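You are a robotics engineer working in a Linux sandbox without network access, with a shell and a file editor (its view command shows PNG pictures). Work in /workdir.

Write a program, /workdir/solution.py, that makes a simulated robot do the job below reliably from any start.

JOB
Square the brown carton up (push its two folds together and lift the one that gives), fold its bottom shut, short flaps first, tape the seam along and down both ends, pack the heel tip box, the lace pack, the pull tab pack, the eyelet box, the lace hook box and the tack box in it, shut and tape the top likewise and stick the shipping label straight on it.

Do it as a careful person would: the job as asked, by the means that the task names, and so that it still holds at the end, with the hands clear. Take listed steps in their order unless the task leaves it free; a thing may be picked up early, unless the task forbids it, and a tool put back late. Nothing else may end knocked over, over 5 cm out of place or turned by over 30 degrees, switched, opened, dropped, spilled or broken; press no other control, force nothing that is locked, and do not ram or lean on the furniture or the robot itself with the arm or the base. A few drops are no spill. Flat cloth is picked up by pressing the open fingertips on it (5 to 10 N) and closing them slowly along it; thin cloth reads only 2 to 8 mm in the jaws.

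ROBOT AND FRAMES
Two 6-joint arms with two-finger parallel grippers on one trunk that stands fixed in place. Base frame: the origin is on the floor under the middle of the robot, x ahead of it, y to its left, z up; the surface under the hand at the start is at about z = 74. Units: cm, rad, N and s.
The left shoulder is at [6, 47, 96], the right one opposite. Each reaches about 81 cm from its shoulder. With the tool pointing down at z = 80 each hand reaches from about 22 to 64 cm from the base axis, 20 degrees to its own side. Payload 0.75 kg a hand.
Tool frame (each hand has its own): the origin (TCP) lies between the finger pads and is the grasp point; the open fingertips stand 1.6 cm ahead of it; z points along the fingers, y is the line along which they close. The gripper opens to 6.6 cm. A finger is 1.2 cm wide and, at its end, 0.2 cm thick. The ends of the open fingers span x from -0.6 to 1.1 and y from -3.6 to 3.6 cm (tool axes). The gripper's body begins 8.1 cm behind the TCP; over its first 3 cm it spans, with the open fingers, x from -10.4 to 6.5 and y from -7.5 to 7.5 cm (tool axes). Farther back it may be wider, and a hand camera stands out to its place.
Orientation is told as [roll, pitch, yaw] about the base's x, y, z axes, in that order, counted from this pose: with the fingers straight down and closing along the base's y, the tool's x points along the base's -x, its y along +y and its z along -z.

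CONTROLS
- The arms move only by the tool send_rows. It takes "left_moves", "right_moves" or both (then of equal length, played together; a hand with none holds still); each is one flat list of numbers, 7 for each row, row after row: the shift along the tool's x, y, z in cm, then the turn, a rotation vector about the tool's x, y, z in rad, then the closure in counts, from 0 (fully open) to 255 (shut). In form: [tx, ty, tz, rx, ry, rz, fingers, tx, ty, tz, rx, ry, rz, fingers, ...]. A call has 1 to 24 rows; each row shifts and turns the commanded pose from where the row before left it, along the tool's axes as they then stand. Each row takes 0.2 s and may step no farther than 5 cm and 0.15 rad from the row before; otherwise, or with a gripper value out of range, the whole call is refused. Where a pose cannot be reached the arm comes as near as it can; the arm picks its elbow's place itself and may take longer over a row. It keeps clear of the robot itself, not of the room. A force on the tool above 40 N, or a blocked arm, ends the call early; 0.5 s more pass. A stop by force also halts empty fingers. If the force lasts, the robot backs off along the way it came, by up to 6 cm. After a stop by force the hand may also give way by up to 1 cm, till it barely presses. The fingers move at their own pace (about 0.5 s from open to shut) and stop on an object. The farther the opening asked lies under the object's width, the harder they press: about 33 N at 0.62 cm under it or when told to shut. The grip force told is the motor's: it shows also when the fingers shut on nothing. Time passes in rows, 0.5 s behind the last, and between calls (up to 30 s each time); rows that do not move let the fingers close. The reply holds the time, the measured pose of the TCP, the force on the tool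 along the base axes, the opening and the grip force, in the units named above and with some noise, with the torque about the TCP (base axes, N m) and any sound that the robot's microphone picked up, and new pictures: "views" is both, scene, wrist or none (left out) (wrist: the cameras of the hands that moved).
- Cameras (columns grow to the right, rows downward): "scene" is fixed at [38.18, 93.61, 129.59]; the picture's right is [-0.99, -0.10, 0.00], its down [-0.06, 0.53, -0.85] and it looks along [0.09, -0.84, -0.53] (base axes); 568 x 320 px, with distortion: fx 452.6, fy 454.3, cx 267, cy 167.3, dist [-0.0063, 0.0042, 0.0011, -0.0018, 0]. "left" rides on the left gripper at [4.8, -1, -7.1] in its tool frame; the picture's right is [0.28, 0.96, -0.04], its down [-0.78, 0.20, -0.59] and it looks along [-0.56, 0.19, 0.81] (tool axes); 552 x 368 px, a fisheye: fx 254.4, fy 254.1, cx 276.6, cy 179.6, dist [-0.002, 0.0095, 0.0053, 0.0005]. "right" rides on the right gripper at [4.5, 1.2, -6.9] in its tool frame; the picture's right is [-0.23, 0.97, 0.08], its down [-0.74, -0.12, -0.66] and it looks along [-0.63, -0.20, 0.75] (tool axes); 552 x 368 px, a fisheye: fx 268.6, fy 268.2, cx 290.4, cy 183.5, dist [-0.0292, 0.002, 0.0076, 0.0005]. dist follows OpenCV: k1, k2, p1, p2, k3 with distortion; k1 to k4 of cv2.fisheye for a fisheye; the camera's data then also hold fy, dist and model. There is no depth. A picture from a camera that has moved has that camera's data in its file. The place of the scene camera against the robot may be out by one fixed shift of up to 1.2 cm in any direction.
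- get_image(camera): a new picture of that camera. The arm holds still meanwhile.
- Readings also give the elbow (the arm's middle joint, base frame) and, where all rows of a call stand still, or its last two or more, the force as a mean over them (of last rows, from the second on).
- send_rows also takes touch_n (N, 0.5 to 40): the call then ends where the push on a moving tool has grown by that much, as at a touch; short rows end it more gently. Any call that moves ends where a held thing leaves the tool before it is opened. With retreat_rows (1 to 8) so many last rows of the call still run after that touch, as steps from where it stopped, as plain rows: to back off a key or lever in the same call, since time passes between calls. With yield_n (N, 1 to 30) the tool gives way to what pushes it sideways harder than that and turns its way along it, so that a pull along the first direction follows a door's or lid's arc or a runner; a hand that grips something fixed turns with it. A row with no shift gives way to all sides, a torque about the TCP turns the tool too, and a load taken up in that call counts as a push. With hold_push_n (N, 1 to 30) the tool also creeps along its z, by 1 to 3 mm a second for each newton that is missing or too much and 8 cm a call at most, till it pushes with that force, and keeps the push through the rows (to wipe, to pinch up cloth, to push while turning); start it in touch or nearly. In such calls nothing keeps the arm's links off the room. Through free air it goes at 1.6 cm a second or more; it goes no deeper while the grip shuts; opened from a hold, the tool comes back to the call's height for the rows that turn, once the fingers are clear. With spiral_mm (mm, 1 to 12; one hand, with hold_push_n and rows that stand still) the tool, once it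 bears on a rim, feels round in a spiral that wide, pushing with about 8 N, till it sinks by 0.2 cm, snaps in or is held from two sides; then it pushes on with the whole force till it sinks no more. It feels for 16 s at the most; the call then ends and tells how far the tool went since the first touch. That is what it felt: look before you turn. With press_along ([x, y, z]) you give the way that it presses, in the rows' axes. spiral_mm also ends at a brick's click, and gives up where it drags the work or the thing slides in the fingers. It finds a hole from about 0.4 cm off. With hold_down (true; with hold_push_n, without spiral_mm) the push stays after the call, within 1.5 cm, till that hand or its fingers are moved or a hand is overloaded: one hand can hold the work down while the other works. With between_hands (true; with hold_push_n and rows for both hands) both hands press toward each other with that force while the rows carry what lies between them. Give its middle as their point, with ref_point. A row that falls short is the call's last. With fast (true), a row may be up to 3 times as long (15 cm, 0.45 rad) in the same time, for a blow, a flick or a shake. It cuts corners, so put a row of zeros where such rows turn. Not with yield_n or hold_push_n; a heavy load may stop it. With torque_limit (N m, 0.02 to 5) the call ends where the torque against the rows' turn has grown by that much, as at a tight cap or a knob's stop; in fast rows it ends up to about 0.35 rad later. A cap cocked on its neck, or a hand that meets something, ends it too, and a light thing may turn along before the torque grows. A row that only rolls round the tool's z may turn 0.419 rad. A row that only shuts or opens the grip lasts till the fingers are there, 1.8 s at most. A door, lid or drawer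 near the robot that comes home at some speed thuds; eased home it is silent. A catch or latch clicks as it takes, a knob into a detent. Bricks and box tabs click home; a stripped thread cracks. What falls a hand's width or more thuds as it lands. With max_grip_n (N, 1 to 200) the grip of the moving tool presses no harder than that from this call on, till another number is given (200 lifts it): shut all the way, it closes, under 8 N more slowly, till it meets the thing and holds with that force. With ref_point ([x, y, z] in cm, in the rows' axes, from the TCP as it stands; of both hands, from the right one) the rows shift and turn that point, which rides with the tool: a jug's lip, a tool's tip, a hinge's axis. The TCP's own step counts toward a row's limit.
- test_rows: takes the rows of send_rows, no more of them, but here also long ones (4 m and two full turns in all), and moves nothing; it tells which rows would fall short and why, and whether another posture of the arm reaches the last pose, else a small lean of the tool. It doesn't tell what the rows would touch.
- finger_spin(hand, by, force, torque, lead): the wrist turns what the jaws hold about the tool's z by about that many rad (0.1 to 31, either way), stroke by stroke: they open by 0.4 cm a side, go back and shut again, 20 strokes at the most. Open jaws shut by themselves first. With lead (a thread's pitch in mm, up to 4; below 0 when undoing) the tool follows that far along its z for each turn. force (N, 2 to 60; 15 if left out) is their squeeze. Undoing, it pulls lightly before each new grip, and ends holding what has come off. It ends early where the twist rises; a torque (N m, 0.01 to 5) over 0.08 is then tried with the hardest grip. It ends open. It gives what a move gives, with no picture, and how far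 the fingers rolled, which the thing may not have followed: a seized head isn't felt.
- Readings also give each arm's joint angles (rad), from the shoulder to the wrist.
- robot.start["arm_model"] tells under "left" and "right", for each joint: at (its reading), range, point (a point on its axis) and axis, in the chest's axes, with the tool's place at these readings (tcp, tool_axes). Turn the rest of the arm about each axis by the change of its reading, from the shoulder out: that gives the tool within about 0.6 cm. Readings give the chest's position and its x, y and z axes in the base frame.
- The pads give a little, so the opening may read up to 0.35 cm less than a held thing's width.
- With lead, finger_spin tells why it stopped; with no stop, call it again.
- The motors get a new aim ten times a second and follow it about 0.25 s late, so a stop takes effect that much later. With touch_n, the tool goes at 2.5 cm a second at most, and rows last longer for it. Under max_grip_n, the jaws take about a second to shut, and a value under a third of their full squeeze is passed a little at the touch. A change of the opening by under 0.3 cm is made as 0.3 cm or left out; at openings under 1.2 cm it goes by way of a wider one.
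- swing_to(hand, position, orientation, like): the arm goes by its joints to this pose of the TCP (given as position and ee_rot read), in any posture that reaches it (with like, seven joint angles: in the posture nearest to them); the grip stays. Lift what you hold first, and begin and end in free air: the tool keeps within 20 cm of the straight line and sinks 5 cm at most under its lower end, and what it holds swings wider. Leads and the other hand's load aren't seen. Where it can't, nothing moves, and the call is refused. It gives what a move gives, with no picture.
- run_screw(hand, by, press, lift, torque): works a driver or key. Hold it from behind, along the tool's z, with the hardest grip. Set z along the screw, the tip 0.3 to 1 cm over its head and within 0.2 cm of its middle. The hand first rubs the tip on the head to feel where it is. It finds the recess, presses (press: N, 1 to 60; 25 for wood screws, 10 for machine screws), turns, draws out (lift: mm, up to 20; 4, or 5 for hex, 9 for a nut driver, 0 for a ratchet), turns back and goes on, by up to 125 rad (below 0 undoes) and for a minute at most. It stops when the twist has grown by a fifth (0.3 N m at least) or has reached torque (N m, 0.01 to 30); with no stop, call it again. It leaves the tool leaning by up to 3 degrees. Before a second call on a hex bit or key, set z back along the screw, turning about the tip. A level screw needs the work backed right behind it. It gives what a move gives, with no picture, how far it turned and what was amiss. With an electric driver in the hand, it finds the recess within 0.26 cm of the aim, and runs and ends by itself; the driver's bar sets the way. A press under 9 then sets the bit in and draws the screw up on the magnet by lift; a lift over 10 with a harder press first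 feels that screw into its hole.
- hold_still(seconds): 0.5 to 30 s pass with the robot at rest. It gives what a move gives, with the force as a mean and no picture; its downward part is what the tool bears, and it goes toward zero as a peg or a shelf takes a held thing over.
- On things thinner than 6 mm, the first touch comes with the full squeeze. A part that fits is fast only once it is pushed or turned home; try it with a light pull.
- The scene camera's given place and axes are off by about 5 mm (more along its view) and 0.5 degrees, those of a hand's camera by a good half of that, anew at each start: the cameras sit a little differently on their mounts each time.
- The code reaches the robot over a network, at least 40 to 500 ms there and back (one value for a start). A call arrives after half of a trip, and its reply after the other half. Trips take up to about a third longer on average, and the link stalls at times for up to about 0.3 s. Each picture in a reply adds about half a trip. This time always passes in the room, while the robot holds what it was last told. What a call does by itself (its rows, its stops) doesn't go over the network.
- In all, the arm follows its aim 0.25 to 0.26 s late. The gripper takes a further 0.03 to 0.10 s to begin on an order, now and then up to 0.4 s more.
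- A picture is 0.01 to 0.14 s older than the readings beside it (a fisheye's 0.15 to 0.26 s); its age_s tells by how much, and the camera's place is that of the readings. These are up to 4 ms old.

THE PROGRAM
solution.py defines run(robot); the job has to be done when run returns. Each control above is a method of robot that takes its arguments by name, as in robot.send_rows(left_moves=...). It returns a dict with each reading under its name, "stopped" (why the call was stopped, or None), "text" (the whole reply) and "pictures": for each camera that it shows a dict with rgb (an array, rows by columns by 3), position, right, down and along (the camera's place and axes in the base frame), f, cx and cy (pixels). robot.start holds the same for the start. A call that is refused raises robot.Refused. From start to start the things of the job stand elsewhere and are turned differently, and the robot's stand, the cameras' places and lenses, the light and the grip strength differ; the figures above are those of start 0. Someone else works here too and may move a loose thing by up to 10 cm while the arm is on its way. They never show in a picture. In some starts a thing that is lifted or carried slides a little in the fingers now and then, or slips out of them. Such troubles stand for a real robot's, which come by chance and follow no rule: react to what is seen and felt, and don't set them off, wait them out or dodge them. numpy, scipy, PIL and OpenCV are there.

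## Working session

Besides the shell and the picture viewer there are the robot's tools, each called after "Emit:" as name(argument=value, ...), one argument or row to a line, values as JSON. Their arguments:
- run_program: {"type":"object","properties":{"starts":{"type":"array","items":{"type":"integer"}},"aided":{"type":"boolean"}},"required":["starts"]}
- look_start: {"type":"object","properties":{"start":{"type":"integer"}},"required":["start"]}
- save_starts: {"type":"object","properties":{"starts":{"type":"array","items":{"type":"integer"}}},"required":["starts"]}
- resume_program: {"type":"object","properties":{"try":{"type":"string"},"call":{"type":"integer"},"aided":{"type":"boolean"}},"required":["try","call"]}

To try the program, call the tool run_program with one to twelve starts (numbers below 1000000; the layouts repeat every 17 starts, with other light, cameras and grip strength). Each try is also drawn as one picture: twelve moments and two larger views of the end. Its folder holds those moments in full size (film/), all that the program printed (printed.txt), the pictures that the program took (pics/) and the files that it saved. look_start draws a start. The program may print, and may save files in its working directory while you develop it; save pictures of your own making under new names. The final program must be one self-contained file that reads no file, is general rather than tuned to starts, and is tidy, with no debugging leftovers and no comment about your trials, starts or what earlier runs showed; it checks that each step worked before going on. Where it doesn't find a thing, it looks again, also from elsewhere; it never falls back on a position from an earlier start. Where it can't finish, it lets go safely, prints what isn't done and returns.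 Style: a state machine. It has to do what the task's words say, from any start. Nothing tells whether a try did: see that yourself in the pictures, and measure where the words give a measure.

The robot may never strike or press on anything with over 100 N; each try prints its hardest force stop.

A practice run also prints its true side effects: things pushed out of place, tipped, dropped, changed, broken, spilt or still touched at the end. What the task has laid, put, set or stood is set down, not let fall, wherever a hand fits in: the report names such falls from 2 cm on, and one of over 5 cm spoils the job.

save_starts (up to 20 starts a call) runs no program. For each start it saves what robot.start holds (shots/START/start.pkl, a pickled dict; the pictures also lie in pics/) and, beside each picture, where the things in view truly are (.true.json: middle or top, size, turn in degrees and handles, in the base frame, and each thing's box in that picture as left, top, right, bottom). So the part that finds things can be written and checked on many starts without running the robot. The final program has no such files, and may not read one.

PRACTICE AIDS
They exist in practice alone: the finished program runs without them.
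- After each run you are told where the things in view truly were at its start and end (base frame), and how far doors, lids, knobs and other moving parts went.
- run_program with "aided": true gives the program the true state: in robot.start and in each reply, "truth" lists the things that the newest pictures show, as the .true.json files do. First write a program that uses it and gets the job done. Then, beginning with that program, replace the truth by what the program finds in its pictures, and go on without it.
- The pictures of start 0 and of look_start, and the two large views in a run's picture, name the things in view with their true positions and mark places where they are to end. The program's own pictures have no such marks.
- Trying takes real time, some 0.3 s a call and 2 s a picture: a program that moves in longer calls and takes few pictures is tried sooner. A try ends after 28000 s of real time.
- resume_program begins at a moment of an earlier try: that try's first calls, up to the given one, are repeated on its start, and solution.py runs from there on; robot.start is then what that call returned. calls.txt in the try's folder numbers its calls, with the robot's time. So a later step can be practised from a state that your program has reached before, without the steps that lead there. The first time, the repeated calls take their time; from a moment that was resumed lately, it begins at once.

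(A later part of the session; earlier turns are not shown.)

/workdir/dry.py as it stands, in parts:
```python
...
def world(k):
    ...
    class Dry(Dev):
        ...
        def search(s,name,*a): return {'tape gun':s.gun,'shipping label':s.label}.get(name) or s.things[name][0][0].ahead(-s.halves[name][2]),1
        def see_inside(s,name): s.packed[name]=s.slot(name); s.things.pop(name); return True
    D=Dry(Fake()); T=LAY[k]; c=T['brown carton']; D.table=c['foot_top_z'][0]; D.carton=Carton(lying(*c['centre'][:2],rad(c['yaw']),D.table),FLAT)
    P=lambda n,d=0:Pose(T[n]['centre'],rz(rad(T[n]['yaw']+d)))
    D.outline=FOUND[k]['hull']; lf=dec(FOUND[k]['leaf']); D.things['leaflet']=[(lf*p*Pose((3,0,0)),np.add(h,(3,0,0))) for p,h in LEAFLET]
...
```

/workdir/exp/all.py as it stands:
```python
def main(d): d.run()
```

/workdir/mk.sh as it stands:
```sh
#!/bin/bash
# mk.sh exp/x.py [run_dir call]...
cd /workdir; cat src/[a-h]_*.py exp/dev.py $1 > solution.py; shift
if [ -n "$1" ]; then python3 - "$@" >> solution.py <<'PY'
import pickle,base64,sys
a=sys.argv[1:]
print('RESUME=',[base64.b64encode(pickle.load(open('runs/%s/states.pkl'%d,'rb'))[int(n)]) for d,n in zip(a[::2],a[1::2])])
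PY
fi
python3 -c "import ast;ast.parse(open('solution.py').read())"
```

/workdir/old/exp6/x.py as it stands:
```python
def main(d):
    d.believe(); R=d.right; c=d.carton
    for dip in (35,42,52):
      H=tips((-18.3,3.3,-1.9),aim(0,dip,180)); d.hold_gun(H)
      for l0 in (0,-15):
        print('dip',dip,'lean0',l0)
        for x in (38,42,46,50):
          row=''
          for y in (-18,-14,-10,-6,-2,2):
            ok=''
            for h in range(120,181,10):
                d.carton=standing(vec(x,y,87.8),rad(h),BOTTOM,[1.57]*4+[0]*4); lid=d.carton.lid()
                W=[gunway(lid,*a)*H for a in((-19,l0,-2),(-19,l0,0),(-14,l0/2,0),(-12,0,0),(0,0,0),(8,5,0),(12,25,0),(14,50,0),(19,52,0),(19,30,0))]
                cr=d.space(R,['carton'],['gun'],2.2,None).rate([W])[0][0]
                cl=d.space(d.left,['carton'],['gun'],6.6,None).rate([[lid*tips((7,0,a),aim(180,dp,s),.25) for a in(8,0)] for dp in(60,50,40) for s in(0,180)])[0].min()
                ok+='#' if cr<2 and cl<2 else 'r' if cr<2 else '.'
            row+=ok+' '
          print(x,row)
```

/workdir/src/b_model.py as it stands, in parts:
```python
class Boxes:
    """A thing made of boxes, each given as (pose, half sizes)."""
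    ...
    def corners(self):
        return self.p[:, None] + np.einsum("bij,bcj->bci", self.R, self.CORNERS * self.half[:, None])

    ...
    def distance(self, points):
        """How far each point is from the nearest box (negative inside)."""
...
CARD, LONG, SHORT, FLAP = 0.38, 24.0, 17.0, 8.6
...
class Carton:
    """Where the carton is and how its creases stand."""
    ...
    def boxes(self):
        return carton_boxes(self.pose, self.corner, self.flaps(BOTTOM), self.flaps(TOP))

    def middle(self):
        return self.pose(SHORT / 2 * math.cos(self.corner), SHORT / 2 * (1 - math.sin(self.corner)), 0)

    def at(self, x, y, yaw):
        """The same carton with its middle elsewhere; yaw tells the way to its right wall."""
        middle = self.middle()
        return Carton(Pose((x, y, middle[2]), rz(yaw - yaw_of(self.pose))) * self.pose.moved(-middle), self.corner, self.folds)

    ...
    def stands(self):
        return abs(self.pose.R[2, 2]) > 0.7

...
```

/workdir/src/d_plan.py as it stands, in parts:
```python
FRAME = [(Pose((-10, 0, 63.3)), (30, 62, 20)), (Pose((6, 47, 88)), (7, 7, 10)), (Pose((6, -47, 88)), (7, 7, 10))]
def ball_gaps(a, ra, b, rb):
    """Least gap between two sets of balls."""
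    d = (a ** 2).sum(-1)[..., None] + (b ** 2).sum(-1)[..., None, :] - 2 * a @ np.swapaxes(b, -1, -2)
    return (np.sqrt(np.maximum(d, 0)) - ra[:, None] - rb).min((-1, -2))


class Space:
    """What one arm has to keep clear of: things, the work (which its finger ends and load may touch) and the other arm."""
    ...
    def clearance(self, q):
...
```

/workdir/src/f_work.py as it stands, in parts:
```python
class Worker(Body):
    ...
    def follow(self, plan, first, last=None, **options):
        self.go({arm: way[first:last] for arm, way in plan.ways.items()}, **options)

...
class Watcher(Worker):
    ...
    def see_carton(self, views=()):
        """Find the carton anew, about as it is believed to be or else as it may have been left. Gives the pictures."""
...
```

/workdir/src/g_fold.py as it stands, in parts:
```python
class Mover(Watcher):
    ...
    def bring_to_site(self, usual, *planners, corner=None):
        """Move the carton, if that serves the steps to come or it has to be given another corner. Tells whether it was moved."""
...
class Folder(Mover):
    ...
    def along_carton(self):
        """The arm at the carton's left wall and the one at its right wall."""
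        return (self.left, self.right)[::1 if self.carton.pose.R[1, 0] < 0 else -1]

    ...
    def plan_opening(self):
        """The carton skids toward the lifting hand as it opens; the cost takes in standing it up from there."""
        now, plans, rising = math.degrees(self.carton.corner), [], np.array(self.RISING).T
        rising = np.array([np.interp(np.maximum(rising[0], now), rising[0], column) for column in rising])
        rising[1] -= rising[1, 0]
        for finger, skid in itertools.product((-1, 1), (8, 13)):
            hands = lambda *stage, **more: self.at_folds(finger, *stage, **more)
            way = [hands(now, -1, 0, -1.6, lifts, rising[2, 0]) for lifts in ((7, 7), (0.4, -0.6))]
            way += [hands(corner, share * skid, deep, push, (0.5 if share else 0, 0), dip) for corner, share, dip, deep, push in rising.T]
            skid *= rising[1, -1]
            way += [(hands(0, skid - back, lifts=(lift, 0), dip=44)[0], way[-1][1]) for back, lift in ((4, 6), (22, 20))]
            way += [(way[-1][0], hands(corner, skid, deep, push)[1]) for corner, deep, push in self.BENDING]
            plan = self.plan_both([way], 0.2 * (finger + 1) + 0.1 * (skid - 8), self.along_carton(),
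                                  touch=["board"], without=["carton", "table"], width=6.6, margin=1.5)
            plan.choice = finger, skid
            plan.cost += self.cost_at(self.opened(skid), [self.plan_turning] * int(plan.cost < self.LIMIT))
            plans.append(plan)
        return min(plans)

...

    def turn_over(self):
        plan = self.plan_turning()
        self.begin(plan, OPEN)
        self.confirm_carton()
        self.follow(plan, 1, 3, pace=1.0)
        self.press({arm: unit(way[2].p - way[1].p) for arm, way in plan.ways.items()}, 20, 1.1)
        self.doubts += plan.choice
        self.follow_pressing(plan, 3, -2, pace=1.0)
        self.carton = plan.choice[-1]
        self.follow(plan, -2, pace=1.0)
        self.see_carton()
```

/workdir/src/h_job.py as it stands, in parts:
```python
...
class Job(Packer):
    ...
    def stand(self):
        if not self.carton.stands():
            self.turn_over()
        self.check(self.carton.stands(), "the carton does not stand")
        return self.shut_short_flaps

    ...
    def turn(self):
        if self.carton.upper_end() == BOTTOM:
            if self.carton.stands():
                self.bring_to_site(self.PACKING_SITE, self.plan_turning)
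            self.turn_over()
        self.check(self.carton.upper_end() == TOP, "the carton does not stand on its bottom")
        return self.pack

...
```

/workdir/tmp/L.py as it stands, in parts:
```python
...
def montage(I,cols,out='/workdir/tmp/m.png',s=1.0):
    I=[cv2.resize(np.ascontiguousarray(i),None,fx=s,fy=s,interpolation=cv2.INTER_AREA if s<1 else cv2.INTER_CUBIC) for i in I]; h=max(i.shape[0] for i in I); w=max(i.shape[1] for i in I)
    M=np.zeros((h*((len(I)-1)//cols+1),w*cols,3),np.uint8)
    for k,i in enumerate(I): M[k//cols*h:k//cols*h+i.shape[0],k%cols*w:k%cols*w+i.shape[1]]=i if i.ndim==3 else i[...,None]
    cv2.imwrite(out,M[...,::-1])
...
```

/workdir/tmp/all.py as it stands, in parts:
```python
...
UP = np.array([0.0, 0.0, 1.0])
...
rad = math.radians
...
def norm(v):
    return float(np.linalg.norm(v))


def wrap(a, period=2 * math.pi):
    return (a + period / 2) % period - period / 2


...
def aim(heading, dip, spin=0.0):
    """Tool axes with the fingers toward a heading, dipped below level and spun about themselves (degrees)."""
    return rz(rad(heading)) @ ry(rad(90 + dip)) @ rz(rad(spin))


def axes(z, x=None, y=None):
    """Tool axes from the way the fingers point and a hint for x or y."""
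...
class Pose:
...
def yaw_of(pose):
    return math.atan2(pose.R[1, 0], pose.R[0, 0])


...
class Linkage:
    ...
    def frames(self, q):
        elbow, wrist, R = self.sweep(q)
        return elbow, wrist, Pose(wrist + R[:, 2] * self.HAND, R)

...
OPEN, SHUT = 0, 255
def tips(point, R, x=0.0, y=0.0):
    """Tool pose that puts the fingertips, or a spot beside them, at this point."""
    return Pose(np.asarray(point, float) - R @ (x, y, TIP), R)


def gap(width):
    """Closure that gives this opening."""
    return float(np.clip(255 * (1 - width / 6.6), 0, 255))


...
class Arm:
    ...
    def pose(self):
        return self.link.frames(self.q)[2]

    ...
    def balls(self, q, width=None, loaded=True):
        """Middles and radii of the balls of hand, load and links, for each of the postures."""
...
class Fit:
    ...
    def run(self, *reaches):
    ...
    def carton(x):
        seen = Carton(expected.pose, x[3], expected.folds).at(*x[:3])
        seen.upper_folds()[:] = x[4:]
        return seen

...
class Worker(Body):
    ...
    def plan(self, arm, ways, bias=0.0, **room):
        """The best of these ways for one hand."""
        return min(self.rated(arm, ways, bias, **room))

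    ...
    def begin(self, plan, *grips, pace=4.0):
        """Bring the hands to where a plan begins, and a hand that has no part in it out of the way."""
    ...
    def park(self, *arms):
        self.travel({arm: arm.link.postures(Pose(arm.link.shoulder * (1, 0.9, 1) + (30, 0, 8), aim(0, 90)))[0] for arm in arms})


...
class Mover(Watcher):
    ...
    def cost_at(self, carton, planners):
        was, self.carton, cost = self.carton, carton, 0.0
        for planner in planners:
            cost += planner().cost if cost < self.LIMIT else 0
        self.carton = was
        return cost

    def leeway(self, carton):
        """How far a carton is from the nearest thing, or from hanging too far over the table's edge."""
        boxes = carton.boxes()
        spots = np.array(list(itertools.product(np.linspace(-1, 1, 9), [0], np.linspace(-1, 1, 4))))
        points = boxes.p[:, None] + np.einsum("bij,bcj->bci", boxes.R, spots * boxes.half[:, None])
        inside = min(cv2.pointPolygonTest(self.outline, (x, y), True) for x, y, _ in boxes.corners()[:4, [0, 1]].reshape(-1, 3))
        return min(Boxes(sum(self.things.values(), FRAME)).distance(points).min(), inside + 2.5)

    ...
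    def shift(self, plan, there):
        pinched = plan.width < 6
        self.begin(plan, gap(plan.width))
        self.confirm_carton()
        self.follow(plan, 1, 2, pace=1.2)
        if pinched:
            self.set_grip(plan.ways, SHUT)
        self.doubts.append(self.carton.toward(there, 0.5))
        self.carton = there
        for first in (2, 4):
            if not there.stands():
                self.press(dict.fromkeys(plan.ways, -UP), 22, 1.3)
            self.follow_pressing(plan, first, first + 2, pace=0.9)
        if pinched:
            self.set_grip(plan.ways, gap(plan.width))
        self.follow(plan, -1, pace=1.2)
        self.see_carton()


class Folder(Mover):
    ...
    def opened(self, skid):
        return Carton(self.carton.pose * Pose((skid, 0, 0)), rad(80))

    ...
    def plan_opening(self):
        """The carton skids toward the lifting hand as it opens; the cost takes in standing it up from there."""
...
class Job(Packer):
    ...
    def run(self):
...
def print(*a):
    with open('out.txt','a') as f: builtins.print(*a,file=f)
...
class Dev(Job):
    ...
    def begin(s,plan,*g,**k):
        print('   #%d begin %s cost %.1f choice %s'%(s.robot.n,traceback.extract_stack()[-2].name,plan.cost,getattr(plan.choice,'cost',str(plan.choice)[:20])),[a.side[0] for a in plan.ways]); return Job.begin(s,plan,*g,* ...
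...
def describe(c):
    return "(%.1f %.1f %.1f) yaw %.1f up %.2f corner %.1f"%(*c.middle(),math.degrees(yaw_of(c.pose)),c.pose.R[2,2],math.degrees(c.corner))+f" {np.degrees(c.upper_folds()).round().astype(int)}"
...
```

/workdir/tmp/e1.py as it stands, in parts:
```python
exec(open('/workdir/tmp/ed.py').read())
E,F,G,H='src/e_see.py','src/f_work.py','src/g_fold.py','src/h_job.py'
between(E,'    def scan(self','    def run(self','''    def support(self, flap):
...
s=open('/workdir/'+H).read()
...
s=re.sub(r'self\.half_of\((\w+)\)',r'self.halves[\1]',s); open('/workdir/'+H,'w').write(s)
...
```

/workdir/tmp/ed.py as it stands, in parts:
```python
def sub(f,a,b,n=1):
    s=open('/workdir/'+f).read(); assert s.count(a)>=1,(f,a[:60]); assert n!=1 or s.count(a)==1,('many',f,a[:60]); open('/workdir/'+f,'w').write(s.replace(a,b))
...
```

```bash
cd /workdir && cat exp/dev.py; cat log.sh; (python3 dry.py 7 > tmp/d7.txt 2>&1 & python3 dry.py 16 > tmp/d16.txt 2>&1; wait); tail -n 12 tmp/d7.txt | cut -c1-250; tail -n 12 tmp/d16.txt | cut -c1-250
```

```text
np.set_printoptions(suppress=True, precision=2, linewidth=200)
import traceback, time, pickle, builtins, base64, zlib, sys, copy
def print(*a):
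    with open('out.txt','a') as f: builtins.print(*a,file=f)
def enc(o):
    if isinstance(o,dict): return {k:enc(v) for k,v in o.items()}
    if type(o) in (list,tuple): return type(o)(enc(v) for v in o)
    if type(o).__name__ in globals() and hasattr(o,'__dict__'): return {'@':type(o).__name__,'d':enc(o.__dict__)}
    return o
def dec(o):
    if isinstance(o,dict):
        if '@' in o:
            x=object.__new__(globals()[o['@']]); x.__dict__.update(dec(o['d'])); return x
        return {k:dec(v) for k,v in o.items()}
    if type(o) in (list,tuple): return type(o)(dec(v) for v in o)
    return o
class Spy:
    def __init__(s,robot): s._r=robot; s.n=0; s.Refused=robot.Refused; s.start=dict(robot.start); s.hook=None; s.before=None
    def __getattr__(s,name):
        def call(**k):
            if s.before: s.before()
            s.n+=1
            r=getattr(s._r,name)(**k)
            if s.hook: s.hook(name,r)
            return r
        return call
def jac(link,q):
    P=link.frames(q)[2]; J=np.zeros((6,6))
    for i in range(6):
        d=np.zeros(6); d[i]=1e-4; Q=link.frames(q+d)[2]; J[:3,i]=(Q.p-P.p)/1e-4/100; J[3:,i]=turn_of(Q.R@P.R.T)/1e-4
    return J
def real(a): return a.force+np.linalg.solve(jac(a.link,a.q).T,vec(.25,2.2,1.9,.05,.15,0)*a.drift)[:3]
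class Stop(Exception): pass
class Dev(Job):
    until=None
    def __init__(s, robot):
        spy=Spy(robot); s.T={}; s._fresh={}; s._states={}; s._pics=[]; s._calls=[]; s.v={}; s.off=np.zeros(3); s.state=None; s._t=time.time()
        res=globals().get('RESUME')
        if res:
            st=dec(min((pickle.loads(zlib.decompress(base64.b64decode(r))) for r in res),key=lambda q:abs(q['reply']['t']-spy.start.get('t',0))+sum(norm(np.subtract(q['reply'][k],spy.start.get(k,0))) for k in ('left_position','right_position')))); spy.start={**st['reply'],**spy.start}
            spy.start.setdefault('arm_model',{k:{'point':[0,[6,y,0]]} for k,y in zip(SIDES,(47,-47))})
        Job.__init__(s,spy); spy.hook=s.hook
        if res:
            spy.n=st.pop('n'); st.pop('reply'); arms=st.pop('arms'); eyes=st.pop('eyes'); s.__dict__.update(st)
            for k in SIDES: s.arms[k].__dict__.update(arms[k].__dict__)
            for k,e in s.eyes.items(): e.mount,e.cast=eyes[k].mount,eyes[k].cast
            s.survey=getattr(s,s.state)
        else: s.hook('start',spy.start)
    def enter(s,state):
        s.state=state.__name__; s.snap(); print('== %s #%d t%.0f real%.0f cpu%.0f'%(s.state,s.robot.n,s.reply.get('t',0),time.time()-s._t,time.process_time()))
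        if s.until and s.until(): raise Stop()
        return state()
    def report(s,state,e):
        print('!! #%d'%s.robot.n,state.__name__,str(e)[:80],[(f.name,f.lineno) for f in traceback.extract_tb(e.__traceback__)][2:]); s.show('at')
    def begin(s,plan,*g,**k):
        print('   #%d begin %s cost %.1f choice %s'%(s.robot.n,traceback.extract_stack()[-2].name,plan.cost,getattr(plan.choice,'cost',str(plan.choice)[:20])),[a.side[0] for a in plan.ways]); return Job.begin(s,plan,*g,**k)
    def shift(s,plan,there):
        print('   shift to',there.site()*(1,1,57.3)); return Job.shift(s,plan,there)
    def see_carton(s,*o,**k):
        e=s.carton
        try: return Job.see_carton(s,*o,**k)
        finally:
            c=s.carton; t=s.true_carton()
            far=lambda a,b,k: np.abs(np.r_[(a.middle()-b.middle())/.6,wrap(yaw_of(a.pose)-yaw_of(b.pose),math.pi)/.03,(a.corner-b.corner)/.04,(a.upper_folds()-b.upper_folds())/.15]).max()>k
            if far(e,c,3): print('       meant',describe(e))
            print('       seen ',describe(c))
            if t and far(t,c,1): print('       TRUE ',describe(t))
    def take_stock(s):
        if 'brown carton' in s.T and not s.off.any(): s.off=s.carton.boxes().p[0]-s.T['brown carton']['centre']; print('   off',s.off)
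        return Job.take_stock(s)
    def see_grasp(s):
        Job.see_grasp(s); g=s._fresh.get('red tape gun')
        if g: G=(s.right.pose*s.grasp.inv()).inv(); print('       TRUE gun',G(g['centre']+s.off)-(-14.13,5.05,0),G(g['handles'][0]+s.off)-(-23.5,3.3,0))
    def snap(s):
        st={k:v for k,v in s.__dict__.items() if k[0]!='_' and k not in('robot','left','right','reply','views','survey','until','carried')}
        st.update(n=s.robot.n,reply={k:v for k,v in s.reply.items() if k not in('pictures','truth')})
        s._states[s.robot.n]=zlib.compress(pickle.dumps(enc(st)))
    def hook(s,name,r):
        if r.get('truth') and r.get('pictures'):
            for t in r['truth']: s.T[t['name']]=t; s._fresh[t['name']]=t
        for c,p in (r.get('pictures') or {}).items():
            p=dict(p); p['rgb']=cv2.imencode('.png',np.asarray(p['rgb'],np.uint8))[1].tobytes()
            s._pics.append(dict(n=s.robot.n,cam=c,data=p,truth=r.get('truth'),arms=enc(s.arms),eye=(s.eyes[c].mount,s.eyes[c].cast),carton=copy.deepcopy(enc(s.carton)),table=s.table,things=enc(s.things),taped=set(s.taped),off=s.off,grasp=enc(s.grasp),halves=dict(s.halves),tag=[f.name for f in traceback.extract_stack()[-11:-2]]))
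        if name!='get_image':
            if name!='start': s._fresh={}
            s._calls.append((s.robot.n,name,r.get('stopped'),r.get('t'),[f.name for f in traceback.extract_stack()[-8:-4]],{k:(a.link.frames(joints_read(r,k)+a.offsets)[2](0,0,TIP),a.goal(0,0,TIP),r[k+'_contact_force'],r[k+'_width']) for k,a in s.arms.items() if k+'_contact_force' in r}))
            for l in r.get('text','').split('\n'):
                if l and not l.startswith(('t:','left_','right_','chest','truth','pictures','taken')) and 'joints allow' not in l and 'stops so far' not in l: print('   TXT',s.robot.n,l.split(' (the readings')[0].split('; the commanded')[0][:140])
    def show(s,tag,sides=SIDES):
        for k in sides:
            a=s.arms[k]; m=a.pose; g=a.goal
            print(f"   #{s.robot.n} {tag} {k[0]} tip{m(0,0,TIP).round(1)} e{m.p-g.p} F{a.force.round()} w{a.width}")
    def pic(s,*cams):
        for c in cams: s.robot.get_image(camera=c)
    def true_carton(s):
        return true_carton(s._fresh,s.T,s.off,s.carton)
    def note(s,tag,cams=('scene',),sides=SIDES):
        s.show(tag,sides); s.pic(*cams); c=s.true_carton()
        if c: print('    TRUE',describe(c))
    def why(s,arm,way,**room):
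        sp=s.space(arm,**room); q=arm.link.solve(np.array([a.p for a in way]),np.array([a.R for a in way])); q=np.unwrap(q,axis=1)
        print(arm.side,'cost',sp.rate([way])[0],'stretch',arm.link.span(q[0]).round())
        for k in (0,1): print('   slack',arm.link.slack(q[k]-arm.offsets),'bend',q[k,:,4].round(1))
        print('   free',sp.clearance(q[0]).round(1))
    def save(s):
        s.snap()
        pickle.dump(s._pics,open('pics.pkl','wb')); pickle.dump(s._calls,open('calls.pkl','wb')); pickle.dump(s._states,open('states.pkl','wb'))
WALLS=('front','right','back','left')
PARTS=['brown carton']+['brown carton %s wall'%w for w in WALLS[1:]]+['brown carton %s %s flap'%(w,e) for e in('bottom','top') for w in WALLS]
def describe(c):
    return "(%.1f %.1f %.1f) yaw %.1f up %.2f corner %.1f"%(*c.middle(),math.degrees(yaw_of(c.pose)),c.pose.R[2,2],math.degrees(c.corner))+f" {np.degrees(c.upper_folds()).round().astype(int)}"
def true_carton(F,T,shift,prior=None):
    corner=prior.corner if prior else rad(2)
    for k in (1,2,3):
        if PARTS[k] in F: corner=rad(F[PARTS[k]]['now'] if k!=2 else 180-F[PARTS[k]]['now'])
    c=Carton(Pose(),corner,[rad(T[n]['now']) if n in T else 0 for n in PARTS[4:]]); B=c.boxes(); a=[];b=[]
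    for k,n in enumerate(PARTS):
        if n in F:
            a.append(B.p[k]); b.append(F[n]['centre']+shift)
            if k>=4: a.append(flap_frame(wall_frames(c.pose,corner)[k%4],k%4,BOTTOM if k<8 else TOP,0).p); b.append(F[n]['pivot']+shift)
    if len(a)<3: return None
    a=np.array(a); b=np.array(b)
    if np.linalg.svd(a-a.mean(0))[1][1]<2: return None
    R=Rotation.align_vectors(b-b.mean(0),a-a.mean(0))[0].as_matrix(); c.pose=Pose(b.mean(0)-R@a.mean(0),R)
    return c
def run(robot):
    d=Dev(robot)
    try: main(d)
    except Stop: pass
    except Exception:
        e=sys.exc_info(); print('FAIL',repr(e[1])[:200],[(f.name,f.lineno) for f in traceback.extract_tb(e[2])][1:])
    print('END #%d t%.0f real%.0f'%(d.robot.n,d.reply.get('t',0),time.time()-d._t)); d.save()
def gunchk(s,tag,cams=('scene',)):
    s.pic(*cams); c=s.true_carton(); lid=s.carton.lid(); L=lid.inv(); R=s.right
    G=L*R.pose*s.grasp.inv(); Gg=L*R.goal*s.grasp.inv(); g=s._fresh.get('red tape gun')
    t='#%d %s roller goal%s e%s F%s w%.2f'%(s.robot.n,tag,Gg.p.round(1),(G.p-Gg.p).round(1),(L.R@R.force).round(),R.width)
    if g: t+=' gun%s%s'%((L(g['centre']+s.off)-G(-14.13,5.05,0)).round(1),(L(g['handles'][0]+s.off)-G(-23.5,3.3,0)).round(1))
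    if c: t+=' box%s r%s %s'%(L(c.middle()+c.pose.R[:,2]*c.upper_end()*5.25).round(1),np.degrees(L.R@turn_of(c.pose.R@s.carton.pose.R.T)).round(1),np.degrees(c.folds).round().astype(int))
    print(re.sub(' +',' ',t+' L e%s'%(L.R@(s.left.pose.p-s.left.goal.p)).round(1)))
#!/bin/bash
# log.sh RUN [extra pattern]: setbacks and stops of each start
cd /workdir; for d in runs/$1*; do echo "#### $d"; grep -E "^!!|TXT|^END|FAIL|Not done|TRUE  ${2:+|$2}" $d/out.txt | grep -vE "heard: (rip|snap|, )*$" | sed -E 's/the force on the tool passed its limit at //; s/stopped in //; s/ hand\)/)/; s/\[\(.*//; s/ +/ /g' | cut -c1-110 | awk '/TXT/{sub(/ TXT /,""); printf "%s; ",$0; t=1; next} {if(t)print ""; t=0; print}' | cut -c1-330; done
   site 41 2.6477957631898272
   shift to [ 39.98  -1.03 -66.74]
   #77 begin shift cost 0.4 choice 6 ['l', 'r']
   #83 begin turn_over cost 1.6 choice [<L.Carton object at ['l', 'r']
== pack #88 t286 real20 cpu20
   site 35 2.385320135399157
   shift to [ 35.81   5.05 -65.27]
   #88 begin shift cost 0.3 choice 90 ['r']
   pack heel tip box (36, 180, 0) 36 0.5595230726118245 1.5252786411558534
   #95 begin pack_item cost 0.6 choice (36, 180, 0) ['l']
!! #95 pack the left arm finds no free way [('pack', 2074), ('pack_item', 1853), ('begin', 2202), ('begin', 1117), ('travel', 1177), ('route', 1150), ('route', 710)]
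Not done: packing the heel tip box, packing the lace pack, packing the pull tab pack, packing the eyelet box, packing the lace hook box, packing the tack box, shutting and taping the top, sticking the label on straight
   #5 begin open_up cost 0.9 choice (-1, np.float64(8.0) ['l', 'r']
   pinch -0.24999999999999034 0.4999999999999858 1.6760761405531603
   given 1.6766873648294067
== stand #19 t47 real2 cpu2
   #19 begin turn_over cost 0.6 choice [<L.Carton object at ['l', 'r']
== shut_short_flaps #25 t69 real2 cpu3
   site 17 1.3865545820520593
   shift to [ 38.06   1.08 -99.5 ]
   #25 begin shift cost 0.5 choice 19 ['r']
   #33 begin fold_short cost 0.7 choice 15 ['l', 'r']
!! #33 shut_short_flaps the left arm finds no free way [('shut_short_flaps', 2031), ('fold_short', 1482), ('begin', 2202), ('begin', 1117), ('travel', 1171), ('route', 1150), ('route', 710)]
Not done: shutting and taping the bottom, packing the heel tip box, packing the lace pack, packing the pull tab pack, packing the eyelet box, packing the lace hook box, packing the tack box, shutting and taping the top, sticking the label on straight
```

```bash
cd /workdir && cat > tmp/r1.py <<'E'
import sys; sys.path.insert(0,'/workdir')
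import dry; from dry import *
L.locate=lambda *a:(0,0,0)
old=Space.route
def route(self,start,end,margin=2.0):
    try: return old(self,start,end,margin)
    except Setback:
        print('FAILED',self.arm.side,start,end,self.clearance(np.array([start,end])), 'other' , self.other is not None, self.width)
        for q in (start,end):
            c,r=self.arm.balls(q,self.width); d=self.things.distance(c)-r; i=d.argmin(); print(' things',d.min(),i,len(r),c[i], 'pose',self.arm.link.frames(q)[2])
            if self.other is not None: print(' other',ball_gaps(c,r,*self.other))
        for m in (1.5,1,0.5):
            try: print(m,len(old(self,start,end,m)))
            except Setback: print(m,'no')
        raise
Space.route=route
world(int(sys.argv[1])).run()
E
(python3 tmp/r1.py 7 > tmp/d7.txt 2>&1 & python3 tmp/r1.py 16 > tmp/d16.txt 2>&1; wait); grep -A9 FAILED tmp/d7.txt tmp/d16.txt | cut -c1-220
```

```text
tmp/d7.txt:FAILED left [ 0.58  0.65  2.46  2.51  1.38 -2.86] [ 0.12  0.63  1.57  0.72  1.1  -2.01] [-0.81  3.06] other True 6.6
tmp/d7.txt- things -0.8088524222373963 8 50 [28.74 15.01 83.38] pose [32.95 15.5  82.91] z[ 0.35 -0.92 -0.16] x[-0.3   0.06 -0.95]
tmp/d7.txt- other 17.892938947172276
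tmp/d7.txt- things 3.059081554412842 49 50 [ 14.94  45.88 104.27] pose [50.33 29.68 82.77] z[-0.1  -0.58 -0.81] x[ 0.14  0.8  -0.59]
tmp/d7.txt- other 28.779303573487958
tmp/d7.txt-1.5 no
tmp/d7.txt-1 no
tmp/d7.txt-0.5 no
tmp/d7.txt-!! #95 pack the left arm finds no free way [('pack', 2074), ('pack_item', 1853), ('begin', 2202), ('begin', 1117), ('travel', 1177), ('route', 1150), ('route', 6), ('route', 710)]
tmp/d7.txt-Not done: packing the heel tip box, packing the lace pack, packing the pull tab pack, packing the eyelet box, packing the lace hook box, packing the tack box, shutting and taping the top, sticking the label on
--
tmp/d16.txt:FAILED left [ 0.49  0.55  2.13 -1.14 -1.24  1.21] [0.34 0.23 1.78 0.96 1.16 1.32] [-0.78  3.76] other False 6.6
tmp/d16.txt- things -0.7767645239830017 16 50 [32.27 15.03 92.21] pose [36.62 10.99 89.25] z[ 0.03 -0.99 -0.12] x[-0.71  0.06 -0.7 ]
tmp/d16.txt- things 3.7574185371398925 2 50 [44.18 16.77 97.76] pose [40.99 18.6  98.18] z[-0.13 -0.76 -0.64] x[-0.11 -0.63  0.77]
tmp/d16.txt-1.5 no
tmp/d16.txt-1 no
tmp/d16.txt-0.5 no
tmp/d16.txt-!! #33 shut_short_flaps the left arm finds no free way [('shut_short_flaps', 2031), ('fold_short', 1482), ('begin', 2202), ('begin', 1117), ('travel', 1171), ('route', 1150), ('route', 6), ('route', 710)]
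tmp/d16.txt-Not done: shutting and taping the bottom, packing the heel tip box, packing the lace pack, packing the pull tab pack, packing the eyelet box, packing the lace hook box, packing the tack box, shutting and tapi
```

```bash
cd /workdir && cat tmp/ed.py && python3 - <<'E'
import sys; sys.path.insert(0,'tmp')
from ed import *
sub('src/g_fold.py','''        pinched = plan.width < 6
        self.begin(plan, gap(plan.width))''','''        pinched = plan.width < 6
        self.park(*(arm for arm in self.arms.values() if arm not in plan.ways))
        self.begin(plan, gap(plan.width))''')
E
./mk.sh exp/all.py; head -20 tmp/L.py; (python3 dry.py 1 7 > tmp/d7.txt 2>&1 & python3 dry.py 14 16 > tmp/d16.txt 2>&1; wait); cat tmp/d7.txt tmp/d16.txt | grep -E "####|!!|finish|Error|site|shift to|cost ([4-9]|[0-9][0-9])\." | cut -c1-160
```

```text
def sub(f,a,b,n=1):
    s=open('/workdir/'+f).read(); assert s.count(a)>=1,(f,a[:60]); assert n!=1 or s.count(a)==1,('many',f,a[:60]); open('/workdir/'+f,'w').write(s.replace(a,b))
def between(f,a,b,new):
    s=open('/workdir/'+f).read(); i=s.index(a); j=s.index(b,i) if b else len(s); open('/workdir/'+f,'w').write(s[:i]+new+s[j:])
import sys,glob,os,pickle
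_src=''.join(open(f).read() for f in sorted(glob.glob('/workdir/src/[a-h]_*.py'))+['/workdir/exp/dev.py'])
open('/workdir/tmp/all.py','w').write(_src)
exec(compile(_src,'/workdir/tmp/all.py','exec'))
del print
def survey_dir(k): return '/workdir/runs/07%d_start%d'%(k>11,k)
def load_pics(d):
    P=pickle.load(open(d+'/pics.pkl','rb')); T={}
    for p in P:
        for t in p['truth'] or (): T.setdefault(t['name'],t)
    return P,T
def montage(I,cols,out='/workdir/tmp/m.png',s=1.0):
    I=[cv2.resize(np.ascontiguousarray(i),None,fx=s,fy=s,interpolation=cv2.INTER_AREA if s<1 else cv2.INTER_CUBIC) for i in I]; h=max(i.shape[0] for i in I); w=max(i.shape[1] for i in I)
    M=np.zeros((h*((len(I)-1)//cols+1),w*cols,3),np.uint8)
    for k,i in enumerate(I): M[k//cols*h:k//cols*h+i.shape[0],k%cols*w:k%cols*w+i.shape[1]]=i if i.ndim==3 else i[...,None]
    cv2.imwrite(out,M[...,::-1])
def load_views(d):
    P,T=load_pics(d); arms={k:a for k,a in dec(P[0]['arms']).items()}
    for a in arms.values(): a.offsets=np.zeros(6)
    eyes={k:Eye(arms.get(k)) for k in ('left','right','scene')}; V=[]
#### layout 1
   site 45 17.671826724111256
   shift to [ 36.28   6.78 -87.38]
   #5 begin open_up cost 14.2 choice (-1, np.float64(13.0 ['l', 'r']
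!! #5 square_up the hands have no room to work [('square_up', 2018), ('open_up', 1447), ('begin', 2203), ('begin', 1112)]
#### layout 7
   site 25 1.8363081656500677
   shift to [ 39.01  -5.82 -81.29]
   site 13 1.2239882270925624
   shift to [ 38.06   1.08 -99.5 ]
   site 48 2.6479024904230215
   shift to [ 39.9   -8.49 -27.87]
   site 41 2.6477957631898272
   shift to [ 39.98  -1.03 -66.74]
   site 35 2.385320135399157
   shift to [ 35.81   5.05 -65.27]
   site 1 -0.675672995657232
   site 1 -0.6032177279882951
   site 1 -0.6901728097536848
   site 1 -0.9675309030809243
   site 1 -0.9823558236679591
   site 16 1.4113188957390954
   site 1 -0.032565614740834636
   site 39 2.3162116841060554
   shift to [ 40.95  -3.65 -27.4 ]
   site 1 -0.7607230997897193
== finish #229 t719 real55 cpu65
#### layout 14
   site 15 1.323579669330916
   shift to [ 39.29   2.12 -89.7 ]
   site 36 2.1521841513348945
   shift to [ 39.14  -0.97 -87.58]
   site 123 6.033174298797002
   shift to [ 44.45 -10.38 -35.97]
   #46 begin fold_long cost 4.5 choice 14 ['l', 'r']
   site 29 1.8751667568033463
   shift to [ 40.58   6.33 -78.24]
   site 14 1.2715229738627305
   shift to [ 39.54  15.04 -87.63]
   site 1 -0.7969708279298877
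   #111 begin pack_item cost 4.9 choice (-27, 156, 0) ['l']
   site 1 -0.801655136049563
   #120 begin turn_item cost 38.7 choice 4 ['l']
!! #120 pack the hands have no room to work [('pack', 2075), ('pack_item', 1847), ('turn_item', 26), ('turn_item', 1825), ('begin', 2203), ('begin', 1112)]
#### layout 16
   site 19 1.489788466440562
   shift to [ 39.01  -5.82 -81.29]
   site 17 1.3865545820520593
   shift to [ 38.06   1.08 -99.5 ]
   site 48 2.6472552102564717
   shift to [ 39.9   -8.49 -27.87]
   site 55 2.9764364416466162
   shift to [ 39.01   4.18 -69.29]
   site 34 2.170091769400181
   shift to [ 35.34   5.93 -81.66]
   site 1 0.06904513524032163
   site 1 0.06042557410253746
   site 1 -0.026628718438881815
   site 1 -0.9677555310838375
   site 1 -0.975090465085457
   site 1 0.39267365147730304
   site 1 -0.0761852737620885
   site 39 2.3158505427917087
   shift to [ 40.95  -3.65 -27.4 ]
   site 1 -0.751826476855478
   #209 begin take_label cost 4.3 choice 23 ['r']
== finish #227 t711 real43 cpu69
```

```bash
cd /workdir && cat > tmp/r2.py <<'E'
import sys; sys.path.insert(0,'/workdir')
import dry; from dry import *
D=world(int(sys.argv[1]))
print({k:(v[0][0].p.round(), round(math.degrees(yaw_of(v[0][0])))) for k,v in D.things.items()}); print(D.outline.reshape(-1,2).round().tolist()); print(describe(D.carton))
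here=D.carton; R=[]
for x in (32,35,38,41,44,47):
  for y in (-6,-2,2,6,10,14):
    for yaw in (-120,-105,-90,-75,-60):
        c=here.at(x,y,yaw_of(here.pose)+wrap(rad(yaw)-yaw_of(here.pose),math.pi)); lw=D.leeway(c)
        if lw>0.5:
            D.carton=c; p=D.plan_opening(); t=[D.cost_at(D.opened(s),[D.plan_turning]) for s in (8,13)]; R.append((round(p.cost,1),x,y,yaw,round(lw,1),p.choice,np.round(t,1),[round(D.leeway(D.opened(s)),1) for s in (8,13)]))
for r in sorted(R,key=lambda r:r[0])[:14]: print(r)
E
python3 tmp/r2.py 1
```

```text
{'leaflet': (array([79.,  8., 87.]), 19), 'board': (array([32., 44., 75.]), 30), 'gun': (array([ 41., -28.,  78.]), 33), 'feeder': (array([ 76., -24.,  78.]), 12), 'heel tip box': (array([28., 41., 77.]), 5), 'lace pack': (array([24., 47., 76.]), 6), 'pull tab pack': (array([38., 47., 76.]), 49), 'eyelet box': (array([41., 39., 77.]), 146), 'lace hook box': (array([33., 54., 77.]), -70), 'tack box': (array([32., 34., 77.]), 155)}
[[116.0, -33.0], [97.0, 57.0], [94.0, 71.0], [93.0, 75.0], [92.0, 78.0], [80.0, 78.0], [71.0, 76.0], [24.0, 65.0], [23.0, 64.0], [22.0, 60.0], [22.0, 14.0], [36.0, -49.0], [37.0, -53.0], [38.0, -56.0], [41.0, -56.0], [46.0, -55.0], [60.0, -52.0], [69.0, -50.0], [108.0, -41.0], [116.0, -39.0]]
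(45.5 8.0 75.5) yaw -77.0 up 0.00 corner 2.0 [0 0 0 0]
(np.float64(46.4), 41, 10, -75, np.float32(0.5), (1, np.float64(13.0)), array([54.7, 53.3]), [np.float32(4.7), np.float32(6.0)])
(inf, 44, 10, -75, np.float32(1.6), (-1, np.float64(8.0)), array([53. , 50.4]), [np.float32(7.7), np.float32(5.8)])
(inf, 44, 10, -60, np.float32(2.1), (-1, np.float64(8.0)), array([inf, inf]), [np.float32(6.1), np.float32(4.7)])
(inf, 47, 10, -75, np.float32(2.3), (-1, np.float64(8.0)), array([61. , 58.4]), [np.float32(4.8), np.float32(5.0)])
(inf, 47, 10, -60, np.float32(0.9), (-1, np.float64(8.0)), array([inf, inf]), [np.float32(3.7), np.float32(2.8)])
(inf, 47, 14, -60, np.float32(0.7), (-1, np.float64(8.0)), array([inf, inf]), [np.float32(2.4), np.float32(1.5)])
```

Emit:
look_start(
  start=1,
)

```text
t: 0.0
left_position: [32.12, 45.74, 102.57]
left_ee_rot: [0.0, 0.009, -0.002]
left_contact_force: [-1.0, 0.4, 0.1]
left_ft_torque: [-0.01, -0.01, 0.0]
left_width: 6.59
left_grip_force: 0.1
left_joint angles: [0.047, -0.309, 0.0, 2.009, 0.0, 1.452, 0.045]
left_elbow: [2.59, 47.21, 126.39]
right_position: [28.92, 1.63, 95.78]
right_ee_rot: [-0.017, 0.007, 0.0]
right_contact_force: [0.2, 0.4, 0.1]
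right_ft_torque: [-0.03, -0.05, -0.01]
right_width: 6.59
right_grip_force: 0.0
right_joint angles: [1.131, 0.714, 0.0, 0.824, 0.0, 1.621, 1.129]
right_elbow: [16.29, -25.2, 114.8]
chest position: [-0.0, -0.01, 96.01]
chest axes: [[1.0, -0.0005, 0.0], [0.0005, 1.0, 0.0], [0.0, 0.0, 1.0]]
pictures: runs/082_start1/pics/000_scene.png, runs/082_start1/pics/000_right.png, runs/082_start1/pics/000_left.png
```

```bash
cd /workdir && cat > tmp/plan.py <<'E'
import sys; sys.path.insert(0,'/workdir')
import dry; from dry import *
def draw(D,cartons=(),s=4):
    im=np.full((100*s,150*s,3),255,np.uint8); px=lambda p:np.int32(np.c_[(80-p[:,1])*s,(100-p[:,0])*s])
    cv2.polylines(im,[px(D.outline.reshape(-1,2))],True,(0,150,0),1)
    for n,g in list(D.things.items())+[('f',FRAME)]:
        for c in Boxes(g).corners(): cv2.polylines(im,[cv2.convexHull(px(c))],True,(0,0,0),1)
    for c,col in zip((D.carton,)+tuple(cartons),((200,120,0),(255,0,0),(0,0,255),(255,0,255))):
        for b in c.boxes().corners(): cv2.polylines(im,[cv2.convexHull(px(b))],True,col,1)
    return im
if __name__=='__main__':
    D=world(1); c=D.carton.at(36.28,6.78,rad(-87.4)); was=D.carton; D.carton=c; o=D.opened(13); p=D.plan_opening(); print(p.cost,D.cost_at(o,[D.plan_turning]),D.cost_at(D.opened(8),[D.plan_turning]),describe(o)); D.carton=was
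    montage([draw(D,[c,o]),draw(world(14))],2)
E
python3 tmp/plan.py
```

```text
14.212775797724051 12.505264889105785 5.856926253309293 (36.6 0.8 83.6) yaw -87.4 up 0.00 corner 80.0 [0 0 0 0]
```

View /workdir/tmp/m.png

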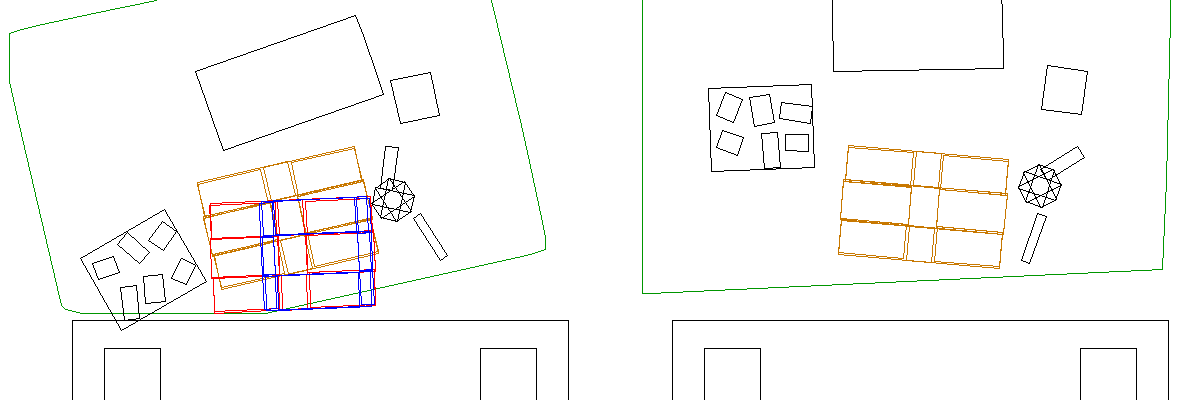

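```bash
cd /workdir && python3 - <<'E'
import sys; sys.path.insert(0,'tmp')
from ed import *
sub('src/g_fold.py','''    def turn_over(self):
''','''    def make_room(self):
        """Push the lying carton along, if that gives the hands more room at its ends."""
        carton = self.carton
        slid = lambda by: Carton(carton.pose * Pose((by, 0, 0)), carton.corner, carton.folds)
        by = min(range(-12, 13, 2), key=lambda by: 2.5 * bool(by) + abs(by) / 10 + self.cost_at(slid(by), [self.plan_turning]))
        if by:
            site = Pose(carton.middle(), axes(UP, x=carton.pose.R[:, 0] * by))
            ways = [[site * tips((x - LONG / 2 - CARD, 0, 0), aim(0, dip, spin), 0.25) for x in (-3, abs(by), abs(by) - 3)]
                    for dip in (15, 30, 45) for spin in (0, 180)]
            plan = self.plan(self.along_carton()[by < 0], ways, without=["carton"], width=6.6)
            self.park(*(arm for arm in self.arms.values() if arm not in plan.ways))
            self.begin(plan, OPEN)
            self.carton = slid(by)
            self.follow(plan, 1, pace=1.0)
            self.see_carton()

    def turn_over(self):
''')
sub('src/g_fold.py','''            plan.cost += self.cost_at(self.opened(skid), [self.plan_turning] * int(plan.cost < self.LIMIT))''',
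'''            plan.cost += min(self.cost_at(self.opened(skid), [self.plan_turning] * int(plan.cost < self.LIMIT)) / 2, 10)''')
sub('src/h_job.py','''        if not self.carton.stands():
            self.turn_over()
''','''        if not self.carton.stands():
            self.make_room()
            self.turn_over()
''')
sub('src/h_job.py','''                self.bring_to_site(self.PACKING_SITE, self.plan_turning)
''','''                self.bring_to_site(self.PACKING_SITE, self.plan_turning)
            else:
                self.make_room()
''')
sub('dry.py','TRIES=1','TRIES=int(os.environ.get("TR",1))')
sub('dry.py','def see_inside(s,name): s.packed','def see_inside(s,name):\n            if norm(s.things[name][0][0].p[:2]-s.carton.middle()[:2])>14: return False\n            s.packed')
E
(python3 dry.py 1 6 10 > tmp/d7.txt 2>&1 & TR=5 python3 dry.py 14 2 > tmp/d16.txt 2>&1; wait); cat tmp/d7.txt tmp/d16.txt | grep -E "####|!!|finish|Error|make_room|turn_over|open_up|cost ([4-9]|[0-9][0-9])\." | cut -c1-130
```

```text
#### layout 1
   #5 begin open_up cost 7.9 choice (-1, np.float64(13.0 ['l', 'r']
   #20 begin make_room cost 0.1 choice 5 ['r']
   #23 begin turn_over cost 3.9 choice [<L.Carton object at ['l', 'r']
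   #62 begin run_tape cost 6.4 choice 3.1386877660417443 ['l', 'r']
   #90 begin turn_over cost 5.9 choice [<L.Carton object at ['l', 'r']
== finish #225 t720 real62 cpu59
#### layout 6
   #5 begin open_up cost 5.8 choice (1, np.float64(8.0)) ['l', 'r']
   #19 begin turn_over cost 1.6 choice [<L.Carton object at ['l', 'r']
   #83 begin turn_over cost 7.4 choice [<L.Carton object at ['l', 'r']
   #90 begin pack_item cost 5.0 choice (-27, 180, 16) ['l']
   #196 begin shift cost 4.6 choice 10 ['l', 'r']
== finish #222 t711 real66 cpu122
#### layout 10
   #5 begin open_up cost 1.3 choice (-1, np.float64(8.0) ['l', 'r']
   #19 begin turn_over cost 1.7 choice [<L.Carton object at ['l', 'r']
   #84 begin turn_over cost 8.8 choice [<L.Carton object at ['l', 'r']
   #138 begin pack_item cost 4.1 choice 14 ['l']
== finish #244 t750 real115 cpu236
#### layout 14
   #5 begin open_up cost 0.5 choice (-1, np.float64(8.0) ['l', 'r']
   #19 begin turn_over cost 0.7 choice [<L.Carton object at ['l', 'r']
   #46 begin fold_long cost 4.5 choice 14 ['l', 'r']
   #85 begin turn_over cost 1.5 choice [<L.Carton object at ['l', 'r']
   #111 begin pack_item cost 4.9 choice (-27, 156, 0) ['l']
   #120 begin turn_item cost 38.7 choice 4 ['l']
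!! #120 pack the hands have no room to work [('pack', 2094), ('pack_item', 1863), ('turn_item', 26), ('turn_item', 1841), ('begin'
   #124 begin turn_item cost 38.7 choice 4 ['l']
!! #124 pack the hands have no room to work [('pack', 2094), ('pack_item', 1863), ('turn_item', 26), ('turn_item', 1841), ('begin'
   #128 begin turn_item cost 38.7 choice 4 ['l']
!! #128 pack the hands have no room to work [('pack', 2094), ('pack_item', 1863), ('turn_item', 26), ('turn_item', 1841), ('begin'
== finish #258 t776 real69 cpu65
#### layout 2
   #5 begin open_up cost 0.5 choice (-1, np.float64(8.0) ['l', 'r']
   #19 begin turn_over cost 0.9 choice [<L.Carton object at ['l', 'r']
   #85 begin turn_over cost 4.9 choice [<L.Carton object at ['l', 'r']
== finish #230 t717 real48 cpu111
```

```bash
cd /workdir && ./mk.sh exp/all.py && df -h . | tail -1
```

```text
/dev/vda        252G  4.3G   77G   6% /
```

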